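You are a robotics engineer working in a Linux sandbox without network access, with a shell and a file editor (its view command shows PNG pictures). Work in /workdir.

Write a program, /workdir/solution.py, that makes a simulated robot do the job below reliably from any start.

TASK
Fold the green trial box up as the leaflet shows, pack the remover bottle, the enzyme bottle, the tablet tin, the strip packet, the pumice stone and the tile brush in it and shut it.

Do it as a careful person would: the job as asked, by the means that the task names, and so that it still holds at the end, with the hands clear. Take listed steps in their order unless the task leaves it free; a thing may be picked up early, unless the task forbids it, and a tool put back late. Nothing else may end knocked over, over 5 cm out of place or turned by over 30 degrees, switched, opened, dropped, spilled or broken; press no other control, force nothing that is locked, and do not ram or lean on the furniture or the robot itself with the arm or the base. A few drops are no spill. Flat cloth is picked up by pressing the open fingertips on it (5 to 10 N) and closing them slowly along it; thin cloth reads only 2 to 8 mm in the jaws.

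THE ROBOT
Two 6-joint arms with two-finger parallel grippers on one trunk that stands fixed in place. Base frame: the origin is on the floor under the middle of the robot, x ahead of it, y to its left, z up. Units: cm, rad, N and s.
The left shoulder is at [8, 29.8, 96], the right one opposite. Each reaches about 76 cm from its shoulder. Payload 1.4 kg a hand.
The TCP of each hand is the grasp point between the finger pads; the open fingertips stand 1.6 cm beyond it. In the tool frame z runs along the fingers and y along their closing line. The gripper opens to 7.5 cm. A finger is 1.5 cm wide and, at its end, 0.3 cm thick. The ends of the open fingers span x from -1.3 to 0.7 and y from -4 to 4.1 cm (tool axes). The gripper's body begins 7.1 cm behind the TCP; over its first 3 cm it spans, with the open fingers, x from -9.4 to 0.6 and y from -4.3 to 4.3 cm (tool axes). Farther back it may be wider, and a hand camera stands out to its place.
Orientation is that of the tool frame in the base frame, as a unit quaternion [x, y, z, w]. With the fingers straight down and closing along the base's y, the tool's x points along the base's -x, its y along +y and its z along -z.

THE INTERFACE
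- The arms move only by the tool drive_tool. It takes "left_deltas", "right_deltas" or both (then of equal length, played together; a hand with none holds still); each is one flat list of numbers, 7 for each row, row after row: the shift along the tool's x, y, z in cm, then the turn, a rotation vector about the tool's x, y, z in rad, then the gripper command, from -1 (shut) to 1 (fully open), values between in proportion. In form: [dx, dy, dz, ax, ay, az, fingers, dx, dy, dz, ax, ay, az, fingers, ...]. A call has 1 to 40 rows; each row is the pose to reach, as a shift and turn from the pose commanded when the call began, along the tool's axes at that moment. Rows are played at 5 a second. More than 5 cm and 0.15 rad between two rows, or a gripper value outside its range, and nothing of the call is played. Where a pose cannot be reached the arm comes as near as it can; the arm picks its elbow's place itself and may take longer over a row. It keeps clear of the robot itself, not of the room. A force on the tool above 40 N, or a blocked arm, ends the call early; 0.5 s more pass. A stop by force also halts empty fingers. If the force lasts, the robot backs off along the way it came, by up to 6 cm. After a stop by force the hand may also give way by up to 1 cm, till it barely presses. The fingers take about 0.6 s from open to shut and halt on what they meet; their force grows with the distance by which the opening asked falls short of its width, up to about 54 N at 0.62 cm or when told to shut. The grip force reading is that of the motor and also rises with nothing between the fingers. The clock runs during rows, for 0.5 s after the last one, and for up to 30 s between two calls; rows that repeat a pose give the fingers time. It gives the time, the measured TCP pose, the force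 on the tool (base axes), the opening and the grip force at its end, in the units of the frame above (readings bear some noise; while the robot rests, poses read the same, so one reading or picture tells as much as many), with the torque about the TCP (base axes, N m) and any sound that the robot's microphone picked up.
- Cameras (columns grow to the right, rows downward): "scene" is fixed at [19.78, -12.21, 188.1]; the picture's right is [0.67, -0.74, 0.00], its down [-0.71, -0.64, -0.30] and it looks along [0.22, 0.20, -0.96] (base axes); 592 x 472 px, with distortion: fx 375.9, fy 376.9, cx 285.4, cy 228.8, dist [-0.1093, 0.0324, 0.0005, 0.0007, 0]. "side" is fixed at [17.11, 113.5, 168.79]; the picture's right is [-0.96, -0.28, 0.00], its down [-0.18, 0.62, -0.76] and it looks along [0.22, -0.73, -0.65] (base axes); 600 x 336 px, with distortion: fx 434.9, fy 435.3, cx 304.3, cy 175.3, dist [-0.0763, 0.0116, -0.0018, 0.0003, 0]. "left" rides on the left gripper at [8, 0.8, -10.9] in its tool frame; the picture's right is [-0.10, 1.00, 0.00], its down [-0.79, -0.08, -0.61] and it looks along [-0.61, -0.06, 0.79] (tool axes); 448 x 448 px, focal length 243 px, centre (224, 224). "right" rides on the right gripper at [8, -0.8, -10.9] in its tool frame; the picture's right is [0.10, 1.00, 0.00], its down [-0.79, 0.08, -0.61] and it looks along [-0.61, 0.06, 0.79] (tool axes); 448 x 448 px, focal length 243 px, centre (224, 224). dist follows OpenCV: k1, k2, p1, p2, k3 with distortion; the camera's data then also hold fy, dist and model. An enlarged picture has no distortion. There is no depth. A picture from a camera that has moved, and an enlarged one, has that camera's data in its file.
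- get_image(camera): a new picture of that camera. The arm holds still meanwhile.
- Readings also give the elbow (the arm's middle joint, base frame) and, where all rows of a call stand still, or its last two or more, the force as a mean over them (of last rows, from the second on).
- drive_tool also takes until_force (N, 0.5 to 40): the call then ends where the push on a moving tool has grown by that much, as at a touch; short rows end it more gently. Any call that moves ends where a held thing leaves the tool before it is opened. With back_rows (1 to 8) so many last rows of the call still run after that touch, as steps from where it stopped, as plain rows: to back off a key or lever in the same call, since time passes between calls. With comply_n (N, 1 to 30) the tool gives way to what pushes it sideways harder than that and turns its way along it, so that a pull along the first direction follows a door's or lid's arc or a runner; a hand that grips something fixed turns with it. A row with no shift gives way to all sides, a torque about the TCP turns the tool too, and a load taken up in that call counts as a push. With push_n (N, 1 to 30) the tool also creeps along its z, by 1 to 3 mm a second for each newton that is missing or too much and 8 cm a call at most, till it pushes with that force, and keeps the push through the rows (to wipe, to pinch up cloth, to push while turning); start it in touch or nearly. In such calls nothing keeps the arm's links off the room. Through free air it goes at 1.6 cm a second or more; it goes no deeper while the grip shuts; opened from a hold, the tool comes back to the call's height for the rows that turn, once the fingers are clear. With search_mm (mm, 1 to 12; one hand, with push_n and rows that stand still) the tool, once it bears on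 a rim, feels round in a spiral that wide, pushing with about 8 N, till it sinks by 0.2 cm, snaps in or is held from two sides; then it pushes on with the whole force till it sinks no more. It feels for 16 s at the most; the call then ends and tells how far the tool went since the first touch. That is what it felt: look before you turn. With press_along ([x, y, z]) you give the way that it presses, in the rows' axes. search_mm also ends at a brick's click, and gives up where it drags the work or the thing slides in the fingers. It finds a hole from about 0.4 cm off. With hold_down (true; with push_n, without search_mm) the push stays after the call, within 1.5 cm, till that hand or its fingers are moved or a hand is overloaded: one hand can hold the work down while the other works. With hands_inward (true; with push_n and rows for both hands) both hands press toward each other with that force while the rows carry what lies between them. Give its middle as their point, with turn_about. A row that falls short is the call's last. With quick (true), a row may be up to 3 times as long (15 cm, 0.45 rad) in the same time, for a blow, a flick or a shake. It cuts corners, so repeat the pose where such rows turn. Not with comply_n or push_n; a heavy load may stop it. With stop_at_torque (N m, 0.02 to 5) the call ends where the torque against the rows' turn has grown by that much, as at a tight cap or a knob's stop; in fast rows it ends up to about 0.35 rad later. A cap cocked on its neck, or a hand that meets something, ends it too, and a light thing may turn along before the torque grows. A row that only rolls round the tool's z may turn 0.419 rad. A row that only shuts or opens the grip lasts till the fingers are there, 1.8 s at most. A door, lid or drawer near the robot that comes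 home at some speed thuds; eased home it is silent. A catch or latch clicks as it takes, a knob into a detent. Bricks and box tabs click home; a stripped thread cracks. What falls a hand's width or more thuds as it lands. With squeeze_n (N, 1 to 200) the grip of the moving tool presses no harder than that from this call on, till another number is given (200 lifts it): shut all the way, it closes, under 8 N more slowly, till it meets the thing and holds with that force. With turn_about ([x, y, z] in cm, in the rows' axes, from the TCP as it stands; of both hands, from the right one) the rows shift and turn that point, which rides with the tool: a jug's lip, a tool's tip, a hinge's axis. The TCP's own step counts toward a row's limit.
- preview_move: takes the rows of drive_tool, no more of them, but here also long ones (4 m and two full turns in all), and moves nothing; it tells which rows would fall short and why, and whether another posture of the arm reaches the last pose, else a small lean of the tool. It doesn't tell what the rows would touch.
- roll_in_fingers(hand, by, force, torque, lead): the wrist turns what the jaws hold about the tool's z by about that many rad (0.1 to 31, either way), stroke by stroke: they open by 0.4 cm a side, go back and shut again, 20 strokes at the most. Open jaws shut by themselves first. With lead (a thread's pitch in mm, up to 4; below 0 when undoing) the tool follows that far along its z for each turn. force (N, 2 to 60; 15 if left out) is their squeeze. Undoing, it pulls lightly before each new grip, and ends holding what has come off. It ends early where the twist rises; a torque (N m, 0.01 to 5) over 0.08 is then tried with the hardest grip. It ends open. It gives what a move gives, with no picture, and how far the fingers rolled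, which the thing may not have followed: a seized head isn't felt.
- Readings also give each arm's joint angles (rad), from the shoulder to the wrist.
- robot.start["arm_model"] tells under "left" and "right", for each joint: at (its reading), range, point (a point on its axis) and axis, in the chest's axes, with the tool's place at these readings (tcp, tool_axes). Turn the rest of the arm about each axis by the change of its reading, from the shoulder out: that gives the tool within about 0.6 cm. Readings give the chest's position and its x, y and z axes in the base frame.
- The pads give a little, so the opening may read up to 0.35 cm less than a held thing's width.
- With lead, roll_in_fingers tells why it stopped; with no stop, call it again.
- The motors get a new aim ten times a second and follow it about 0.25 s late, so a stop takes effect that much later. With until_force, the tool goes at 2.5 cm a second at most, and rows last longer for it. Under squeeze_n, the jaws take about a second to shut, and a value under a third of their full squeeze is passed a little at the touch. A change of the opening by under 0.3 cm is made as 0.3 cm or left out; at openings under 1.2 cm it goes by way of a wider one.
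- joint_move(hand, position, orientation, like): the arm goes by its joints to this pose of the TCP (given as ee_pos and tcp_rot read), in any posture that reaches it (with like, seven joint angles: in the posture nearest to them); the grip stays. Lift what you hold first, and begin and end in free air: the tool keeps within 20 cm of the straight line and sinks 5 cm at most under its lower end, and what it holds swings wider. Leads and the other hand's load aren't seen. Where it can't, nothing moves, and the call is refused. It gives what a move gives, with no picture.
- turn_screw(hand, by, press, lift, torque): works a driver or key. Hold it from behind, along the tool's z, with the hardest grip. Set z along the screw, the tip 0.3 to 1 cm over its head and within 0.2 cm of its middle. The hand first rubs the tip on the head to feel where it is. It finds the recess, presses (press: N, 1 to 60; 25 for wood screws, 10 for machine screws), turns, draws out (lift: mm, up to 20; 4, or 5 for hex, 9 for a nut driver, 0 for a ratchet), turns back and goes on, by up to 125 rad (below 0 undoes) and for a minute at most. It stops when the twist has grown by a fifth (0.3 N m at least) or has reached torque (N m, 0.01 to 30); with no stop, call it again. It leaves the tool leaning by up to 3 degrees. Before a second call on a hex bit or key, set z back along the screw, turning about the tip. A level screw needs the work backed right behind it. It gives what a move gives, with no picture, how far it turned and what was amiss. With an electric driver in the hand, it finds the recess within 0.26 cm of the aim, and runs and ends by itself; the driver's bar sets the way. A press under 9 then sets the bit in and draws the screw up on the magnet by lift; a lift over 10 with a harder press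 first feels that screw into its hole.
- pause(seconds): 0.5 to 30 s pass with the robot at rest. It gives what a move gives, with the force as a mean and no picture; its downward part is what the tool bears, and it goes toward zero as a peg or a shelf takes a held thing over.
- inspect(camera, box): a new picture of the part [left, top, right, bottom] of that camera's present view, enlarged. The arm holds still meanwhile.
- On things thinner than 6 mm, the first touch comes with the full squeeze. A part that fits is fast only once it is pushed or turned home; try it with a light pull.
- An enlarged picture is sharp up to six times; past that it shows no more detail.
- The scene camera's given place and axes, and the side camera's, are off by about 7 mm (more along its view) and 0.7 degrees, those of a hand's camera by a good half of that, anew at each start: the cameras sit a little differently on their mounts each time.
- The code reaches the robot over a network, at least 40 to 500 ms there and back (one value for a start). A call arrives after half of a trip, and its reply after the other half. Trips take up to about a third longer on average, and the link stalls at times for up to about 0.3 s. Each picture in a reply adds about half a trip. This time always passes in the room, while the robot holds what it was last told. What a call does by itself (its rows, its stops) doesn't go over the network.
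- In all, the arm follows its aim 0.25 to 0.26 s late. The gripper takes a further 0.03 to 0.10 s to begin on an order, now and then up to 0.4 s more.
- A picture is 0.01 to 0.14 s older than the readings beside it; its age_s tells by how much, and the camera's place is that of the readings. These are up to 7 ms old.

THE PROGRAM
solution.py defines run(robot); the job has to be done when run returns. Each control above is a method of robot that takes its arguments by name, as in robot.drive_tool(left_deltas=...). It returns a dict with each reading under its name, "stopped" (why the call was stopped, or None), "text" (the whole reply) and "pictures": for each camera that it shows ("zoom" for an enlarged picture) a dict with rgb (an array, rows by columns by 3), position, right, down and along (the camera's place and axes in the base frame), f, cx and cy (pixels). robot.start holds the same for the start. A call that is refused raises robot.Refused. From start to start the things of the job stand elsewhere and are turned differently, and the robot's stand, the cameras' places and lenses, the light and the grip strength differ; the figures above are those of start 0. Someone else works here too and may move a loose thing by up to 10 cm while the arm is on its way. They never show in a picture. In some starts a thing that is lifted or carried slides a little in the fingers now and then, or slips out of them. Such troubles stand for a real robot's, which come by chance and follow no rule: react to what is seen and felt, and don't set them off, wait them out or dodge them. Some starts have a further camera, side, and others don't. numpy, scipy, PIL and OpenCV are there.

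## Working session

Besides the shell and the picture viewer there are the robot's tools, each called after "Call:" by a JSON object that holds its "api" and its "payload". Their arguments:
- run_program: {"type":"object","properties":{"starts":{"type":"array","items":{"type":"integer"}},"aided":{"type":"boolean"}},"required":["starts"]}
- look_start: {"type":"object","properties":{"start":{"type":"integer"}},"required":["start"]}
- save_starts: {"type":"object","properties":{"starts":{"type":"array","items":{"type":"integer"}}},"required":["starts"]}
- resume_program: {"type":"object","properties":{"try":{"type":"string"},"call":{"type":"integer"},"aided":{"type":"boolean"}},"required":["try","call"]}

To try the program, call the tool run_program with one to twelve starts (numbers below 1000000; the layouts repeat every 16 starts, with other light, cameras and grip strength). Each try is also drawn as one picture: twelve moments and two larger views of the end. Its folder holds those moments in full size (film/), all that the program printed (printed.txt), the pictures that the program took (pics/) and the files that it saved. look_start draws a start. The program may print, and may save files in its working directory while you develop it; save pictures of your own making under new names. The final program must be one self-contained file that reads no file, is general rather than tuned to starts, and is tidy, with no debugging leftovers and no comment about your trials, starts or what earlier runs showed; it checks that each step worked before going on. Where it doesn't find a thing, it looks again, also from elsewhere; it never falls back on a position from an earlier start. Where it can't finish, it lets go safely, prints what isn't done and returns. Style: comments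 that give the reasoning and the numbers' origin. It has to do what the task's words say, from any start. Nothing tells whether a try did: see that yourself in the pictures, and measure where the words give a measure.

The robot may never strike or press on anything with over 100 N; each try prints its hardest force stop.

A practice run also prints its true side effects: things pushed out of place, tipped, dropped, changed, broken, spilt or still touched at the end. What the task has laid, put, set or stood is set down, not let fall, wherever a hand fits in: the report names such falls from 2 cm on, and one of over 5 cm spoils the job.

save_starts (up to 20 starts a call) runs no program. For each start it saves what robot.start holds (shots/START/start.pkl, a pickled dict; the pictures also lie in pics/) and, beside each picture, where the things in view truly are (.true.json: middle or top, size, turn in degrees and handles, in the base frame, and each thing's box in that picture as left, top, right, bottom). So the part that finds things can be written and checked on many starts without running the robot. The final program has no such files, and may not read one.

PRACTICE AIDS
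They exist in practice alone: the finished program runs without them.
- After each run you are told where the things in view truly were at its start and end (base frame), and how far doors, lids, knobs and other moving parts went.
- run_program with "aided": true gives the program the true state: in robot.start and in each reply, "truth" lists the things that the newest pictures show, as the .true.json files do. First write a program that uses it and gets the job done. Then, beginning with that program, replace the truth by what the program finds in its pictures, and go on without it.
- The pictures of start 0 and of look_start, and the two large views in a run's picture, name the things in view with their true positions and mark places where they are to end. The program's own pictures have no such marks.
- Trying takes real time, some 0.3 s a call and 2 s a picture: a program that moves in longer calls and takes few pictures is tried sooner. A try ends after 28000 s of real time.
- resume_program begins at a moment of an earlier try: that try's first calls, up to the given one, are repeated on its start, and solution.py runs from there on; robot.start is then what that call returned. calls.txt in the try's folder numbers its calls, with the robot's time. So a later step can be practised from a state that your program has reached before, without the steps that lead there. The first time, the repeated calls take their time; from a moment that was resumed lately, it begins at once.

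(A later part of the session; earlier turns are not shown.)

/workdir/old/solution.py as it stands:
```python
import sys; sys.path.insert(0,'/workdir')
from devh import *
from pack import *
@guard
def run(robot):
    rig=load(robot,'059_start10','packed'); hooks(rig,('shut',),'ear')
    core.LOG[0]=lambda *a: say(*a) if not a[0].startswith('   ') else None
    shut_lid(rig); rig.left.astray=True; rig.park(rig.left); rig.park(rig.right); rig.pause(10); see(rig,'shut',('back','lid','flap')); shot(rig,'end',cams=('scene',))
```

```bash
cd /workdir && ls && wc -l core.py vis.py rig.py calib.py things.py fold.py lid.py pack.py job.py devh.py
```

```text
__pycache__
an.py
body.py
cal.py
cal2.py
cal3.py
calib.py
core.py
dev.py
devh.py
dry.py
ed.py
fold.py
fr.py
geo.py
job.py
kin.py
lg.sh
lid.py
mont.py
ol.py
old
pack.py
pics
rect.py
rig.py
runs
shots
show.sh
solution.py
st.py
start0
things.py
top.py
tr.py
v
vis.py
   131 core.py
   256 vis.py
   501 rig.py
   221 calib.py
    94 things.py
   351 fold.py
   215 lid.py
   207 pack.py
   131 job.py
   110 devh.py
  2217 total
```

```bash
cd /workdir && cat job.py && cat devh.py && cat solution.py
```

```text
from pack import *

WORK_PLACE, WING_PLACE, FLAP_PLACE, PACKING_PLACE = (39.3, 0, 3), (39.1, -4.4, 30, {"base": 20}), (39.1, 1.6, 5), (40.1, -1.4, 10)


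def persist(rig, what, act, done, *folds, tries=3):
    """Do a step and look at what has come of it, until it is done."""
    for _ in range(tries):
        if done():
            return
        log("STEP", what)
        try:
            act()
            observe(rig, *folds)
        except (Trouble, rig.robot.Refused) as trouble:
            print(f"Trouble while trying to {what}: {trouble}")
            log("TROUBLE", trouble)
            rig.back_off()
            rig.box.angles["base"] = 0
            observe(rig, *folds)
    if not done():
        raise Trouble(f"couldn't {what}")


def crease(rig, name, least, act, *folds):
    persist(rig, f"fold the {name}", act, lambda: rig.box.angles.get(name, 0) > least, name, *folds, tries=5)


def bring_to(rig, place):
    persist(rig, "move the blank", lambda: carry_box(rig, place), lambda: apart(rig.box, place) < 2.2)


def prepare(rig):
    get_bearings(rig)
    for hand in rig.hands.values():
        survey(rig, hand)
    find_items(rig, KINDS)


def order_of_sides(rig, work):
    """Which side to raise where the blank lies, and where to take the blank for the other: each side can be reached only in some places."""
    box, cleared, options = rig.box, copy(rig), []
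    cleared.obstacles = {"leaflet": rig.obstacles["leaflet"]}
    leaflet = Cloud(rig.obstacles["leaflet"])
    for first in SIDES:
        raised_one = Box(*box.p[:2], box.yaw, {SIDES[first]: 90, ear_name(first, 1): -30, ear_name(first, -1): -30})
        score = plan_side(cleared, box, first).score
        for dx, dy, yaw in product((0, 1.5, 3, 5), (0, -6), (0, 5, 10, 18)) if score > NO_CHOICE.score else ():
            place = Box(work.p[0] + first * dx, work.p[1] + dy, work.yaw + rad(yaw), raised_one.angles)
            carrying = plan_carry(cleared, raised_one, place).score
            if carrying > NO_CHOICE.score and leaflet.gap(place.cloud(), 0) > 1:
                options.append((score + carrying + plan_side(cleared, place, -first).score - apart(place, work) / 3, first, place))
    if not options:
        raise Trouble("neither side can be reached")
    log("order", len(options))
    return max(options, key=lambda option: option[0])[1:]


def fold_sides(rig):
    box, work = rig.box, rig.station(*WORK_PLACE)
    first, place = order_of_sides(rig, work)
    log("first", first, "second at", place.p[:2], round(np.degrees(place.yaw)), "work", work.p[:2])
    zone = Cloud(work_zone(box, [box, place, work]))
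    for kind in KINDS:
        persist(rig, f"put the {kind.name} aside", lambda: put_aside(rig, kind, zone), lambda: kind.name in rig.items and zone.gap(rig.obstacles[kind.name], 0) > 1.5)
    for s, after in ((first, place), (-first, work)):
        crease(rig, SIDES[s], 80, lambda: fold_side(rig, s), ear_name(s, 1), ear_name(s, -1))
        bring_to(rig, after)


def fold_ears(rig):
    for e, s in product((1, -1), SIDES):
        crease(rig, ear_name(s, e), 70, lambda: fold_ear(rig, s, e))


def fold_front(rig):
    for s in SIDES:
        nudge_side(rig, s)
    crease(rig, "front", 38, lambda: raise_front(rig))


def latch_front(rig):
    rig.clicks = 0
    persist(rig, "roll the inner wall over", lambda: roll_over(rig), lambda: rig.clicks > 0 and rig.box.angles["front"] > 80, "front")
    rig.box.angles.update({name: 90 for name in ("front", *SIDES.values())})


def fold_back(rig):
    crease(rig, "back", 17, lambda: tip_tray(rig))


def fold_lid_edges(rig):
    wings, flap, packing = (rig.station(*place) for place in (WING_PLACE, FLAP_PLACE, PACKING_PLACE))
    for s in SIDES:
        crease(rig, SIDES[s] + " wing", 70, lambda: (shift_box(rig, wings, [flap, packing]), fold_wing(rig, s)))
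    crease(rig, "flap", 55, lambda: (shift_box(rig, flap, [packing]), fold_flap(rig)))
    persist(rig, "move the box", lambda: (shift_box(rig, packing), leave_wall(rig)), lambda: not rig.holder and apart(rig.box, packing) < 3, "back")


def pack(rig):
    for _ in range(3):
        for kind in KINDS:
            persist(rig, f"pack the {kind.name}", lambda: transfer(rig, kind, lambda: packing_place(rig.box, kind)), lambda: packed(rig, kind, 1.5), tries=4)
        view = vantage(rig, free_hands(rig), rig.box.p, -UP, 28)
        for kind in KINDS:
            look_at_item(rig, view, kind)
        if all(packed(rig, kind, 1.5) for kind in KINDS):
            return
    raise Trouble("the things don't stay in their places")


def shut(rig):
    persist(rig, "shut the lid", lambda: shut_lid(rig), lambda: rig.box.angles["back"] > 80 and rig.box.angles.get("lid", 0) > 84, "back", "lid")
    rig.park(rig.right)


STAGES = [("find the blank and the things", prepare), ("fold the sides up", fold_sides), ("fold the ears in", fold_ears), ("fold the front up", fold_front),
          ("roll the inner wall over", latch_front), ("fold the back up", fold_back), ("fold the wings and the flap in", fold_lid_edges),
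          ("pack the things", pack), ("shut the lid", shut)]


def run(robot):
    rig = Rig(robot)
    for number, (_, stage) in enumerate(STAGES):
        try:
            stage(rig)
        except (Trouble, robot.Refused) as trouble:
            rig.back_off()
            print(f"Stopped: {trouble}. Not done: " + ", ".join(name for name, _ in STAGES[number:]) + ".")
            return
    print("The box is folded, packed and shut.")
"""development harness: logging, truth, checkpoints"""
import numpy as np, pickle, sys, cv2, time, traceback, os
import core
np.set_printoptions(precision=2,suppress=True,linewidth=260)
FILE=open('log.txt','w')
def say(*a): print(*a,file=FILE,flush=True)
core.LOG[0]=say
import job
from job import *
SH={'left side':'near','right side':'far','left back ear':'near back ear','right back ear':'far back ear','left front ear':'near front ear','right front ear':'far front ear',
    'front wall':'front','wall top':'top','inner wall':'inner','back wall':'back','lid':'lid','lid flap':'flap','left lid wing':'near wing','right lid wing':'far wing'}
def short(n): return n.replace('near ','n').replace('far ','f').replace('back ear','BE').replace('front ear','FE')
TIMES={}
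class Proxy:
    def __init__(s,robot,n=0,truth=None):
        s.r=robot; s.n=n; s.start=robot.start; s.Refused=robot.Refused; s.truth=truth or {}; s.moved=n; s.t=0; s.note(robot.start)
    def note(s,r):
        for t in r.get('truth',[]) or []:
            n=t['name'].replace('green trial box ',''); s.truth[SH.get(n,n)]=dict(t,seen=s.n)
    def __getattr__(s,name):
        def f(**k):
            s.n+=1; t=time.time(); r=getattr(s.r,name)(**k); s.last=r
            if name in('get_image','inspect'): s.note(r)
            else: s.moved=s.n
            c=TIMES.setdefault(name,[0,0,0]); c[0]+=1; c[1]+=time.time()-t; now=r.get('t',s.t); c[2]+=now-s.t; s.t=now
            x=[f'{a}:{b}' for a,b in r.items() if not any(w in a for w in('left_','right_','chest','joints allow','pictures','text','truth','taken','times','stop','out of reach')) and a!='t' and b is not None]
            if x: say('   #',s.n,x)
            return r
        return f
    def fresh(s): return {n:t for n,t in s.truth.items() if t['seen']>s.moved}
look0=Rig.look
def look(rig,camera,box=None):
    v=look0(rig,camera,box)
    if isinstance(rig.robot,Proxy):
        p=dict(next(iter(rig.robot.last['pictures'].values()))); p['rgb']=cv2.imencode('.png',p['rgb'])[1]
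        v.meta=dict(pic=p,camera=camera,p=v.p,R=v.R,wood=rig.wood.get(camera,WOOD),solids=[np.array(list(product(*zip(*PLATE))))]+[s for h in rig.hands.values() for s in h.solids(h.name!=camera)])
    return v
Rig.look=look
def unpack(m):
    v=View(dict(m['pic'],rgb=cv2.imdecode(m['pic']['rgb'],1)),m['wood']); v.p,v.R,v.camera=m['p'],m['R'],m['camera']; v.hide(m['solids']); return v
def mine(rig,t):
    """a true place in the program's frame"""
    a,b=rig.first; return Frame(*a.at(*b.local(np.array(t['centre'])))[:2],rad(t['yaw'])+a.yaw-b.yaw)
def angles(T): return ' '.join(f"{short(k)}={t['now']:.0f}" for k,t in sorted(T.items()) if 'now' in t and (abs(t['now'])>1.5 or k in('far','near','front')))
def hooks(rig,assist=False,pics=('shut',)):
    P=rig.robot; os.makedirs('obs',exist_ok=True)
    def peek(tag,*a):
        T=P.fresh()
        if tag=='observed':
            views,free=a; b=rig.box; t=T.get('green trial box')
            if not hasattr(rig,'first') and P.truth: t0=P.truth['green trial box']; rig.first=Frame(*b.p[:2],b.yaw),Frame(*t0['centre'][:2],rad(t0['yaw']))
            true=t and mine(rig,t)
            pickle.dump(dict(views=[v.meta for v in views],free=free,box=(*b.p[:2],b.yaw),angles=b.angles,truth=T,true=true and (*true.p[:2],true.yaw)),open(f'obs/{P.n:03d}.pkl','wb'))
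            err=true and np.r_[true.local(b.p)[:2],np.degrees(wrap(b.yaw-true.yaw))]
            bad=[n for n in free if n in T and abs(T[n]['now']-b.angles[n])>8]+(['pose'] if t and not b.angles.get('base') and apart(true,b)>0.8 else [])
            say(f'  [{P.n} t{P.t:.0f}]','VISBAD '+str(bad) if bad else 'est',b.p[:2],round(np.degrees(b.yaw),1),{short(n):round(b.angles[n]) for n in free},'err',err,'TRUE',angles(T))
            if assist:
                for n in bad:
                    if n=='pose': b.place(*true.p[:2],true.yaw)
                    else: b.angles[n]=T[n]['now']
        elif tag=='item':
            view,kind,found=a; t=T.get(kind.name); true=t and mine(rig,t)
            pickle.dump(dict(views=[view.meta],kind=kind.name,found=(found.p,found.R),truth=T),open(f'obs/{P.n:03d}_item.pkl','wb'))
            if t: say(f'  [{P.n}] item err',true.local(found.p)[:2],round((np.degrees(found.yaw-true.yaw)+90)%180-90),'z',t['centre'][2],'tilt',t['tilt'],'in box',rig.box.local(true.p)[:2])
        elif P.truth:
            cam=rig.holder.hand.other.name if rig.holder else 'scene'; v=rig.look(cam)
            if tag in pics: keep(v,f'{tag}{P.n}_{cam}')
            say(f'  [{P.n}] {tag}:',angles(P.fresh()))
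    core.LOG[1]=peek
def keep(view,name,box=None):
    im=view.rgb[:,:,::-1]; im=np.clip(im*(110/np.median(im)),0,255).astype(np.uint8)
    if box is not None:
        im[np.isnan(view.card)]//=2
        for x in rim(view,*box.seen_from(view),panel_poses(box.angles)).px: cv2.circle(im,tuple(np.round(x).astype(int)),1,(0,0,255),-1)
    if name: cv2.imwrite(name+'.png',im)
    return im
def save(rig):
    P=rig.robot; rig.robot=None; reply,rig.reply=getattr(rig,'reply',None),None; fixed=rig.fixed; rig.fixed={c:copy(v) for c,v in fixed.items()}
    for v in rig.fixed.values(): v.rgb=v.tint=v.card=None
    pickle.dump((rig,P.n,P.truth),open(f'obs/st_{P.n}.pkl','wb')); rig.robot,rig.reply,rig.fixed=P,reply,fixed
def load(robot,run,n):
    rig,n,truth=pickle.load(open(f'/workdir/runs/{run}/obs/st_{n}.pkl','rb')); rig.robot=robot and Proxy(robot,n,truth); return rig
def play(rig,first=0,last=8,**k):
    """the job's stages with a checkpoint before each step"""
    hooks(rig,**k)
    def logger(*a):
        if a[0]=='STEP': save(rig); a=(*a,f'@{rig.robot.n}',f't{rig.robot.t:.0f}',time.strftime('%H:%M'))
        if not a[0].startswith('   travel') or a[-1]>0: say(*a)
    core.LOG[0]=logger
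    for number in range(first,last+1):
        logger('STEP',f'== stage {number}')
        try: STAGES[number][1](rig)
        except (Trouble,rig.robot.Refused) as e:
            say('FAILED',number,e,[f"{f.name}:{f.lineno}" for f in traceback.extract_tb(sys.exc_info()[2])][1:]); rig.back_off(); return
    logger('STEP','== end'); say('DONE')
def guard(f):
    def run(robot):
        t=time.time(); say('began',time.strftime('%H:%M:%S'))
        try: f(robot)
        except Exception: say("EXC",[f"{f.name}:{f.lineno}" for f in traceback.extract_tb(sys.exc_info()[2])][1:],repr(sys.exc_info()[1]))
        say('took %.0f s, cpu %.0f'%(time.time()-t,time.process_time()),'calls,real,robot:',{k:np.round(v).tolist() for k,v in TIMES.items()})
    return run
job.print=say
def explain(rig,ways,walls=(),others=()):
    for w in ways:
        q=w.joints()
        if q is None: print('  no ik'); continue
        H=w.hand; c,a,r,sl=b=H.body(q,w.width,w.force)
        print('  q',q,'plate %.1f %.1f'%(plate_gap(c,r),plate_gap(a,r)),'slack %.1f'%sl,'table %.1f'%((c[8:,2]-r[8:]).min()-TABLE),
          ' '.join('%s %.1f'%(k[:4],Cloud(o).gap(c,r)) for k,o in rig.obstacles.items() if Cloud(o).gap(c,r)<3),'walls %.1f'%Cloud(*walls).gap(c[8:],r[8:]),'other %.1f'%min([mutual_gap(b,o) for o in others]+[99]))
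import sys; sys.path.insert(0,'/workdir')
from devh import *
@guard
def run(robot):
    play(Rig(Proxy(robot)),assist=True)
```

```bash
cd /workdir && cat core.py && cat vis.py
```

```text
import re
from collections import namedtuple
from contextlib import suppress
from copy import copy
from itertools import product

import cv2
import numpy as np
from scipy.spatial import cKDTree
from scipy.spatial.distance import cdist
from scipy.spatial.transform import Rotation

HANDS = ("left", "right")
TABLE = 74.0
U, V, UP = np.eye(3)
rad = np.radians


LOG = [lambda *a: None, lambda *a: None]


def log(*a):
    LOG[0](*a)


def peek(*a):
    return LOG[1](*a)


class Trouble(Exception):
    """A step could not be done."""


def unit(v):
    v = np.array(v, float)
    return v / np.linalg.norm(v)


def wrap(angle):
    return (angle + np.pi) % (2 * np.pi) - np.pi


def turn(axis, angle):
    """Rotation matrix about a unit axis (angle in rad)."""
    return rotmat(np.multiply(axis, angle))


def rotvec(R):
    return cv2.Rodrigues(np.ascontiguousarray(R))[0].ravel()


def rotmat(v):
    return cv2.Rodrigues(np.array(v, float))[0]


def cross(a, b):
    return a[..., [1, 2, 0]] * b[..., [2, 0, 1]] - a[..., [2, 0, 1]] * b[..., [1, 2, 0]]


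def frame(z, y):
    """Tool orientation with the fingers along z, closing as nearly as possible along y."""
    z = unit(z)
    y = np.array(y, float)
    y = unit(y - z * (y @ z))
    return np.column_stack([cross(y, z), y, z])


JOINTS = [0, 1, 3, 4, 5, 6]
STIFFNESS = np.array([80, 80, 80, 10, 10, 10.0])
UPRIGHT = np.array([0, 0, 1, 1, 1, 0]) * np.pi / 2
TIP = 1.3


class Arm:
    def __init__(self, model, chest):
        self.at = np.array(model["at"])[JOINTS]
        self.limits = np.array(model["range"])[JOINTS]
        self.points = np.array(model["point"])[JOINTS] + chest
        self.axes = np.array([unit(model["axis"][j]) for j in JOINTS])
        self.tcp = np.array(model["tcp"]) + chest
        self.tool = Rotation.from_matrix(np.array(model["tool_axes"]).T).as_matrix()
        p, self.down, points, axes = self.chain(UPRIGHT)
        self.senses = np.sign((axes * [UP, V, V, V, U, UP]).sum(1))
        wrist = np.r_[points[5][:2], points[4][2]]
        self.wrist = self.down.T @ (wrist - p)
        self.links = np.diff([complex(x, z) for x, _, z in (*points[:4], wrist)])

    def chain(self, q):
        R, t, points, axes = np.eye(3), np.zeros(3), [], []
        for point, axis, angle in zip(self.points, self.axes, q - self.at):
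            points.append(R @ point + t)
            axes.append(R @ axis)
            r = turn(axis, angle)
            t, R = t + R @ (point - r @ point), R @ r
        return R @ self.tcp + t, R @ self.tool, np.array(points), np.array(axes)

    def inverse(self, p, R):
        """Joint angles for a pose, elbow up (None: too far)."""
        x, y, z = p + R @ self.wrist - self.points[0]
        yaw = np.arctan2(y, x)
        M = turn(UP, -yaw) @ R @ self.down.T
        pitch, roll, spin = np.arctan2(M[0, 2], M[2, 2]), -np.arcsin(np.clip(M[1, 2], -1, 1)), np.arctan2(M[1, 0], M[1, 1])
        shoulder, upper, fore, last = self.links
        span = complex(np.hypot(x, y), z) - shoulder - last * np.exp(-1j * pitch)
        bend = (abs(span) ** 2 - abs(upper) ** 2 - abs(fore) ** 2) / (2 * abs(upper) * abs(fore))
        if abs(bend) > 1:
            return None
        elbow = np.angle(fore / upper) + np.arccos(bend)
        lift = np.angle((upper + fore * np.exp(-1j * elbow)) / span)
        return wrap(UPRIGHT + self.senses * [yaw, lift, elbow, pitch - lift - elbow, roll, spin])


HAND_SPHERES = np.array([(*p, 2.2) for p in np.linspace((8.85, 0, -12), (1.06, 0, -10.5), 4)]
                        + [(x, y, -6.3, 1.85) for x in (-8.85, -4.5, -0.2) for y in (-5.3, 0, 5.3)]
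                        + [(-4.4, 0, z, 3.95) for z in (-11, -14, -17)])
FINGER_SPHERES = np.array([(-0.1, 0.15, 0.7, 0.7), (-0.4, 0.4, -1, 1), (-0.5, 0.9, -3, 1.2), (-3.3, 0.7, -3, 1.2)])
PLATE = np.array([-20, -42.1, 79.8]), np.array([15.7, 42.1, 85.0])


def spheres(chain, width):
    p, R, points, _ = chain
    fingers = FINGER_SPHERES + [0, width / 2, 0, 0]
    hand = np.vstack([fingers, fingers * [1, -1, 1, 1], HAND_SPHERES])
    t = np.linspace(0, 1, 7)[:, None]
    centres = np.vstack([hand[:, :3] @ R.T + p, points[4] + t[::3] * (points[3] - points[4]), points[3] + t * (points[2] - points[3])])
    return centres, np.r_[hand[:, 3], [3.95] * 3, [5.55] * 7]


def plate_gap(centres, radii):
    d = np.maximum(PLATE[0] - centres, centres - PLATE[1])
    return (np.linalg.norm(np.maximum(d, 0), axis=1) - radii).min()
from core import *

CARD = 0.25


def mirrored(points):
    return [(-u, v) for u, v in points[::-1]]


def symmetric(half):
    return half + mirrored(half)


def _panels():
    P = {"base": (None, (0, -9.25), (1, 0), symmetric([(10.15, -9.15), (10.15, 9.15)])),
         "front": ("base", (0, -9.15), (-1, 0), symmetric([(10.2, -14.4), (10.2, -9.15)])),
         "top": ("front", (0, -14.48), (-1, 0), symmetric([(9.72, -15.17), (9.75, -14.4)])),
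         "inner": ("top", (0, -15.17), (-1, 0), symmetric([(3.7, -20.29), (3.95, -20.59), (7.1, -20.59), (7.35, -20.29), (9.42, -20.29), (9.72, -15.17)])),
         "back": ("base", (0, 9.15), (1, 0), symmetric([(10.1, 9.15), (10.1, 14.4)])),
         "lid": ("back", (0, 14.45), (1, 0), symmetric([(9.68, 14.4), (9.68, 31.72)])),
         "flap": ("lid", (0, 31.74), (1, 0), symmetric([(9.08, 31.72), (7.89, 36.12)]))}
    side = [(10.15, -8.75), (15.3, -8.75), (15.3, 8.75), (10.15, 8.75)]
    ear = [(10.45, 8.75), (15.1, 8.75), (15.1, 12.75), (14.13, 14.65), (10.45, 14.65)]
    wing = [(9.68, 15.1), (10.5, 15.28), (11.38, 15.83), (12.3, 16.83), (13.18, 18.15), (14.06, 20.0),
            (14.06, 29.26), (9.68, 31.06)]
    for name, s in (("far", 1), ("near", -1)):
        flip = (lambda points: points) if s > 0 else mirrored
        P[name] = ("base", (s * 10.15, 0), (0, -s), flip(side))
        P[name + " back ear"] = (name, (0, 8.8), (1, 0), flip(ear))
        P[name + " front ear"] = (name, (0, -8.8), (-1, 0), flip([(u, -v) for u, v in ear[::-1]]))
        P[name + " wing"] = ("lid", (s * 9.69, 0), (0, -s), flip(wing))
    return P


PANELS = _panels()


def panel_poses(angles):
    """Each panel's (R, t) from the flat blank's mid-plane to the box frame; angles in degrees."""
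    poses = {}
    for name, (parent, pivot, axis, _) in PANELS.items():
        R, t = poses[parent] if parent else (np.eye(3), np.array([0, 0, CARD / 2]))
        a = angles.get(name, 0.0)
        if a:
            r, c = turn((*axis, 0), np.radians(a)), np.array([*pivot, 0.0])
            R, t = R @ r, t + R @ (c - r @ c)
        poses[name] = R, t
    return poses


def _rim(spacing=0.8):
    names, points, tangents = [], [], []
    for k, (_, _, _, corners) in enumerate(PANELS.values()):
        corners = np.array(corners, float)
        for a, b in zip(corners, np.roll(corners, -1, 0)):
            n = max(1, int(round(np.linalg.norm(b - a) / spacing)))
            for t in (np.arange(n) + 0.5) / n:
                names.append(k), points.append([*(a + t * (b - a)), 0]), tangents.append([*unit(b - a), 0])
    return np.array(names), np.array(points), np.array(tangents)


RIM_PANEL, RIM_POINT, RIM_TANGENT = _rim()
CORNERS = [np.array([(u, v, 0) for u, v in panel[3]]) for panel in PANELS.values()]


def folded(poses, flat, panel):
    """Points of the flat blank, each on its panel (by number), in the box frame."""
    turns, shifts = (np.array(part)[panel] for part in zip(*poses.values()))
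    return np.einsum("nij,nj->ni", turns, flat) + shifts


WOOD = np.array([-0.10, -0.35])
CARD_TINT = np.array([0.47, 0.42])


def pose_of(pic):
    return np.array(pic["position"], float), Rotation.from_matrix(np.column_stack([pic["right"], pic["down"], pic["along"]])).as_matrix()


class View:
    def __init__(self, pic, wood=WOOD):
        self.p, self.R = pose_of(pic)
        self.f = np.array([pic["f"], pic.get("fy", pic["f"])], float)
        self.c = np.array([pic["cx"], pic["cy"]], float) - 0.5
        self.dist = pic.get("dist")
        self.rgb = cv2.GaussianBlur(pic["rgb"].astype(np.float32), (0, 0), 0.8)
        self.size = np.array(self.rgb.shape[1::-1])
        logs = np.log(self.rgb + 6)
        logs[..., 0] = np.where(self.rgb[..., 0] > 248, np.maximum(logs[..., 0], logs[..., 1] - wood[0]), logs[..., 0])
        self.tint = (logs[..., 1:] - logs[..., :1] - wood).astype(np.float32)
        self.tint[self.rgb.min(2) > 245] = 0.09, 0.26
        green, blue, light = self.tint[..., 0], self.tint[..., 1], self.rgb.mean(2)
        card, table = (green > 0.35) & (blue < green + 0.3), np.hypot(green, blue) < 0.12
        dark = max(1.15 * np.percentile(light[card], 75) if card.sum() > 2000 else 0, 0.72 * np.median(light[table]) if table.sum() > 2000 else 0)
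        self.tint[(light < min(dark, 170)) & (np.abs(green - 0.09) < 0.11) & (np.abs(blue - 0.33) < 0.2)] = np.nan
        self.nearest = None
        self.card = np.where(blue < green + 0.3, np.clip((green - 0.27) / 0.08, -1, 1), np.nan)

    def lens(self, C):
        """Pixels of points given in the camera's frame."""
        xy = C[..., :2] / np.maximum(C[..., 2:], 0.01)
        if self.dist is not None:
            k1, k2, p1, p2, _ = self.dist
            x, y = xy[..., 0], xy[..., 1]
            r = np.minimum(x * x + y * y, 2.0)
            f = 1 + k1 * r + k2 * r * r
            xy = np.stack([x * f + 2 * p1 * x * y + p2 * (r + 2 * x * x), y * f + p1 * (r + 2 * y * y) + 2 * p2 * x * y], -1)
        return np.clip(xy * self.f + self.c, -3e4, 3e4)

    def project(self, X):
        return self.lens((np.asarray(X, float) - self.p) @ self.R)

    def holds(self, px):
        return ((px >= 0) & (px <= self.size - 1)).all(-1)

    def mask(self, polygons, scale=1.0):
        """The pixels that these convex polygons, given in the camera's frame, cover."""
        mask = np.zeros(np.round(self.size[::-1] * scale).astype(int), np.uint8)
        for C in polygons:
            ahead = C[:, 2] > 1
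            if not ahead.all():
                step, cut = np.roll(C, -1, 0) - C, ahead != np.roll(ahead, -1)
                C = np.vstack([C[ahead], C[cut] + step[cut] * (1 - C[cut, 2:]) / step[cut, 2:]])
            if len(C):
                px = (self.lens(C) + 0.5) * scale - 0.5
                cv2.fillConvexPoly(mask, cv2.convexHull(np.round(px * 8).astype(np.int32)), 1, shift=3)
        return mask

    def hide(self, solids):
        """Blank out what lies behind these convex solids."""
        mask = self.mask([(corners - self.p) @ self.R for corners in solids]) > 0
        self.tint[mask] = self.card[mask] = np.nan


def sample(image, px):
    px = px.astype(np.float32)
    return cv2.remap(image, px[..., 0], px[..., 1], cv2.INTER_LINEAR, borderMode=cv2.BORDER_CONSTANT, borderValue=[np.nan] * 4)


def silhouette(view, R, t, poses, scale=1.0):
    """Mask of the box whose frame lies at (R, t) in the camera's frame."""
    return view.mask([(corners @ turned.T + shift) @ R.T + t for corners, (turned, shift) in zip(CORNERS, poses.values())], scale)


Outline = namedtuple("Outline", "flat panel px normal scale")


def part_of(line, keep):
    return Outline(*(part[keep] for part in line))


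def rim(view, R, t, poses):
    """The rims of the panels' faces that are turned to the camera, with their outward normals in the picture."""
    def place(flat):
        return folded(poses, flat, RIM_PANEL) @ R.T + t

    middle = place(RIM_POINT)
    flat = RIM_POINT - CARD / 2 * UP * np.sign(((place(RIM_POINT + UP) - middle) * middle).sum(1))[:, None]
    C = place(flat)
    px, scale = view.lens(C), np.maximum(view.f[0] / np.maximum(C[:, 2], 1), 7)
    along, inward = (view.lens(place(flat + 0.1 * d)) - px for d in (RIM_TANGENT, cross(UP[None], RIM_TANGENT)))
    normal = along[:, ::-1] * [1, -1] / (np.linalg.norm(along, axis=1)[:, None] + 1e-9)
    normal *= np.where((inward * normal).sum(1) > 0, -1, 1)[:, None]
    return part_of(Outline(flat, RIM_PANEL, px, normal, scale), (C[:, 2] > 3) & view.holds(px))


def outline(view, R, t, poses):
    """The parts of the rims where the green faces should end against the background."""
    line = rim(view, R, t, poses)
    return part_of(line, (across(silhouette(view, R, t, poses).astype(np.float32), line, (0.25, 0.7)) == 0).all(1))


def across(image, line, offsets):
    """Samples of an image at these offsets (cm) along each normal of an outline."""
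    if not len(line.px):
        return np.zeros((0, len(offsets)))
    return sample(image, line.px[:, None] + np.asarray(offsets)[None, :, None] * (line.scale[:, None] * line.normal)[:, None])


def find_edges(view, line, span):
    """How far (cm) along each normal the card really ends (nan: not seen)."""
    s = np.arange(-span - 0.8, span + 0.8, 0.05)
    sums = np.cumsum(np.nan_to_num(across(view.card, line, s)), 1)
    k = np.arange(14, len(s) - 14)
    inside, outside = (sums[:, k - 3] - sums[:, k - 13]) / 10, (sums[:, k + 12] - sums[:, k + 2]) / 10
    step = (inside > 0.55) * (outside < -0.55) * (inside - outside + (2 * sums[:, k] - sums[:, k - 4] - sums[:, k + 4]) / 4)
    best = k[(step * np.exp(-0.1 * (s[k] / span) ** 2)).argmax(1)]
    green = across(view.tint[..., 0], line, s)[np.arange(len(best))[:, None], best[:, None] + np.arange(-9, 10)]
    high, low = green[:, :3].mean(1)[:, None], green[:, -3:].mean(1)[:, None]
    rise = np.clip((green[:, 3:-3] - low) / np.maximum(high - low, 0.1) - 0.5, -0.5, 0.5)
    return np.where(step.max(1) > 0, s[best] + 0.05 * rise.sum(1), np.nan)


Fit = namedtuple("Fit", "x spread count share shares")


def align(views, state, start, spread, spans, guess=None):
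    """Fit parameters so that the box's outline lies on the edges seen; state(x) gives (R, t, panel poses) for each view."""
    x = np.array(start if guess is None else guess, float)
    for span in spans:
        marks = []
        for view, s in zip(views, state(x)):
            line = outline(view, *s)
            off = find_edges(view, line, span)
            line = part_of(line, np.isfinite(off))
            marks.append((view, line, line.px + (off[np.isfinite(off)] * line.scale)[:, None] * line.normal))

        def miss(x):
            return np.concatenate([((view.lens(folded(poses, line.flat, line.panel) @ R.T + t) - goal) * line.normal).sum(1) / line.scale
                                   for (view, line, goal), (R, t, poses) in zip(marks, state(x))])

        trust = np.concatenate([np.full(len(goal), min(1, 25 / (len(goal) + 1)) / 0.25 ** 2) for _, _, goal in marks])
        r, last = miss(x), x
        J = np.stack([(miss(x + 1e-4 * e) - r) / 1e-4 for e in np.eye(len(x))], 1)
        for _ in range(3):
            w = trust / (1 + ((r + J @ (x - last)) / (span / 3)) ** 2)
            H = J.T @ (J * w[:, None]) + np.diag(spread ** -2.0)
            x = last - np.linalg.solve(H, J.T @ (w * r) + (last - start) / spread ** 2)
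    agree = []
    for view, s in zip(views, state(x)):
        card = across(view.card, outline(view, *s), (-0.6, -0.35, 0.35, 0.6))
        card = card[np.isfinite(card).all(1)]
        agree.append((card[:, :2].max(1) > 0) & (card[:, 2:].min(1) < 0))
    count = sum(map(len, agree))
    return Fit(x, np.sqrt(np.diag(np.linalg.inv(H))), count, sum(a.sum() for a in agree) / max(count, 1), [a.sum() / max(len(a), 1) for a in agree])


def cast(solids, eye, half, cell):
    """Plan of what these convex solids hide of the plane z = 0 from an eye."""
    mask = np.zeros((2 * half + 1, 2 * half + 1), np.uint8)
    for points in solids:
        cells = (eye + (points - eye) * eye[2] / (eye[2] - points[:, 2:]))[:, 1::-1] / cell + half
        cv2.fillConvexPoly(mask, cv2.convexHull(np.round(cells * 8).astype(np.int32)), 1, shift=3)
    return mask


def search(view, own, mark, solids, origin, axes, reach, yaws, cell, border, allowed=None):
    """Best (score, shift, yaw) for solids that stand on a plane: they should show their own colours, and a border round them not.

    own and mark are maps of the picture (nan: hidden); the mean of mark over the solids has to reach 1.
    """
    half = int((1.2 * max(np.linalg.norm(points, axis=1).max() for points in solids) + border) / cell) + 1
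    steps = np.arange(-half - int(reach / cell), half + int(reach / cell) + 1) * cell
    shifts = np.dstack(np.meshgrid(steps, steps, [0], indexing="ij"))
    plan = sample(np.dstack([own, mark, own * 0 + 1]).astype(np.float32), view.project(origin + shifts @ axes.T))
    plan, shifts = np.nan_to_num(plan), shifts[half:-half, half:-half]
    allowed = 1 if allowed is None else allowed(origin + shifts @ axes.T)
    disc, best = cv2.getStructuringElement(cv2.MORPH_ELLIPSE, (2 * round(border / cell) + 1,) * 2), (0, np.zeros(3), 0)
    for yaw in yaws:
        body = cast([points @ turn(UP, yaw).T for points in solids], (view.p - origin) @ axes, half, cell)
        inner, outer = (cv2.filter2D(plan, -1, part / np.float32(part.sum()))[half:-half, half:-half] for part in (body, cv2.dilate(body, disc) - body))
        seen, seen_round = np.maximum(inner[..., 2], 0.6), np.maximum(outer[..., 2], 0.5)
        score = (inner[..., 0] / seen - 1 + (outer[..., 2] - outer[..., 0]) / seen_round) * np.minimum(inner[..., 1] / seen, 1) * allowed
        if score.max() > best[0]:
            best = score.max(), shifts[score > score.max() - 0.004].mean(0) if reach < 3 else shifts.reshape(-1, 3)[score.argmax()], yaw
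    return best
```

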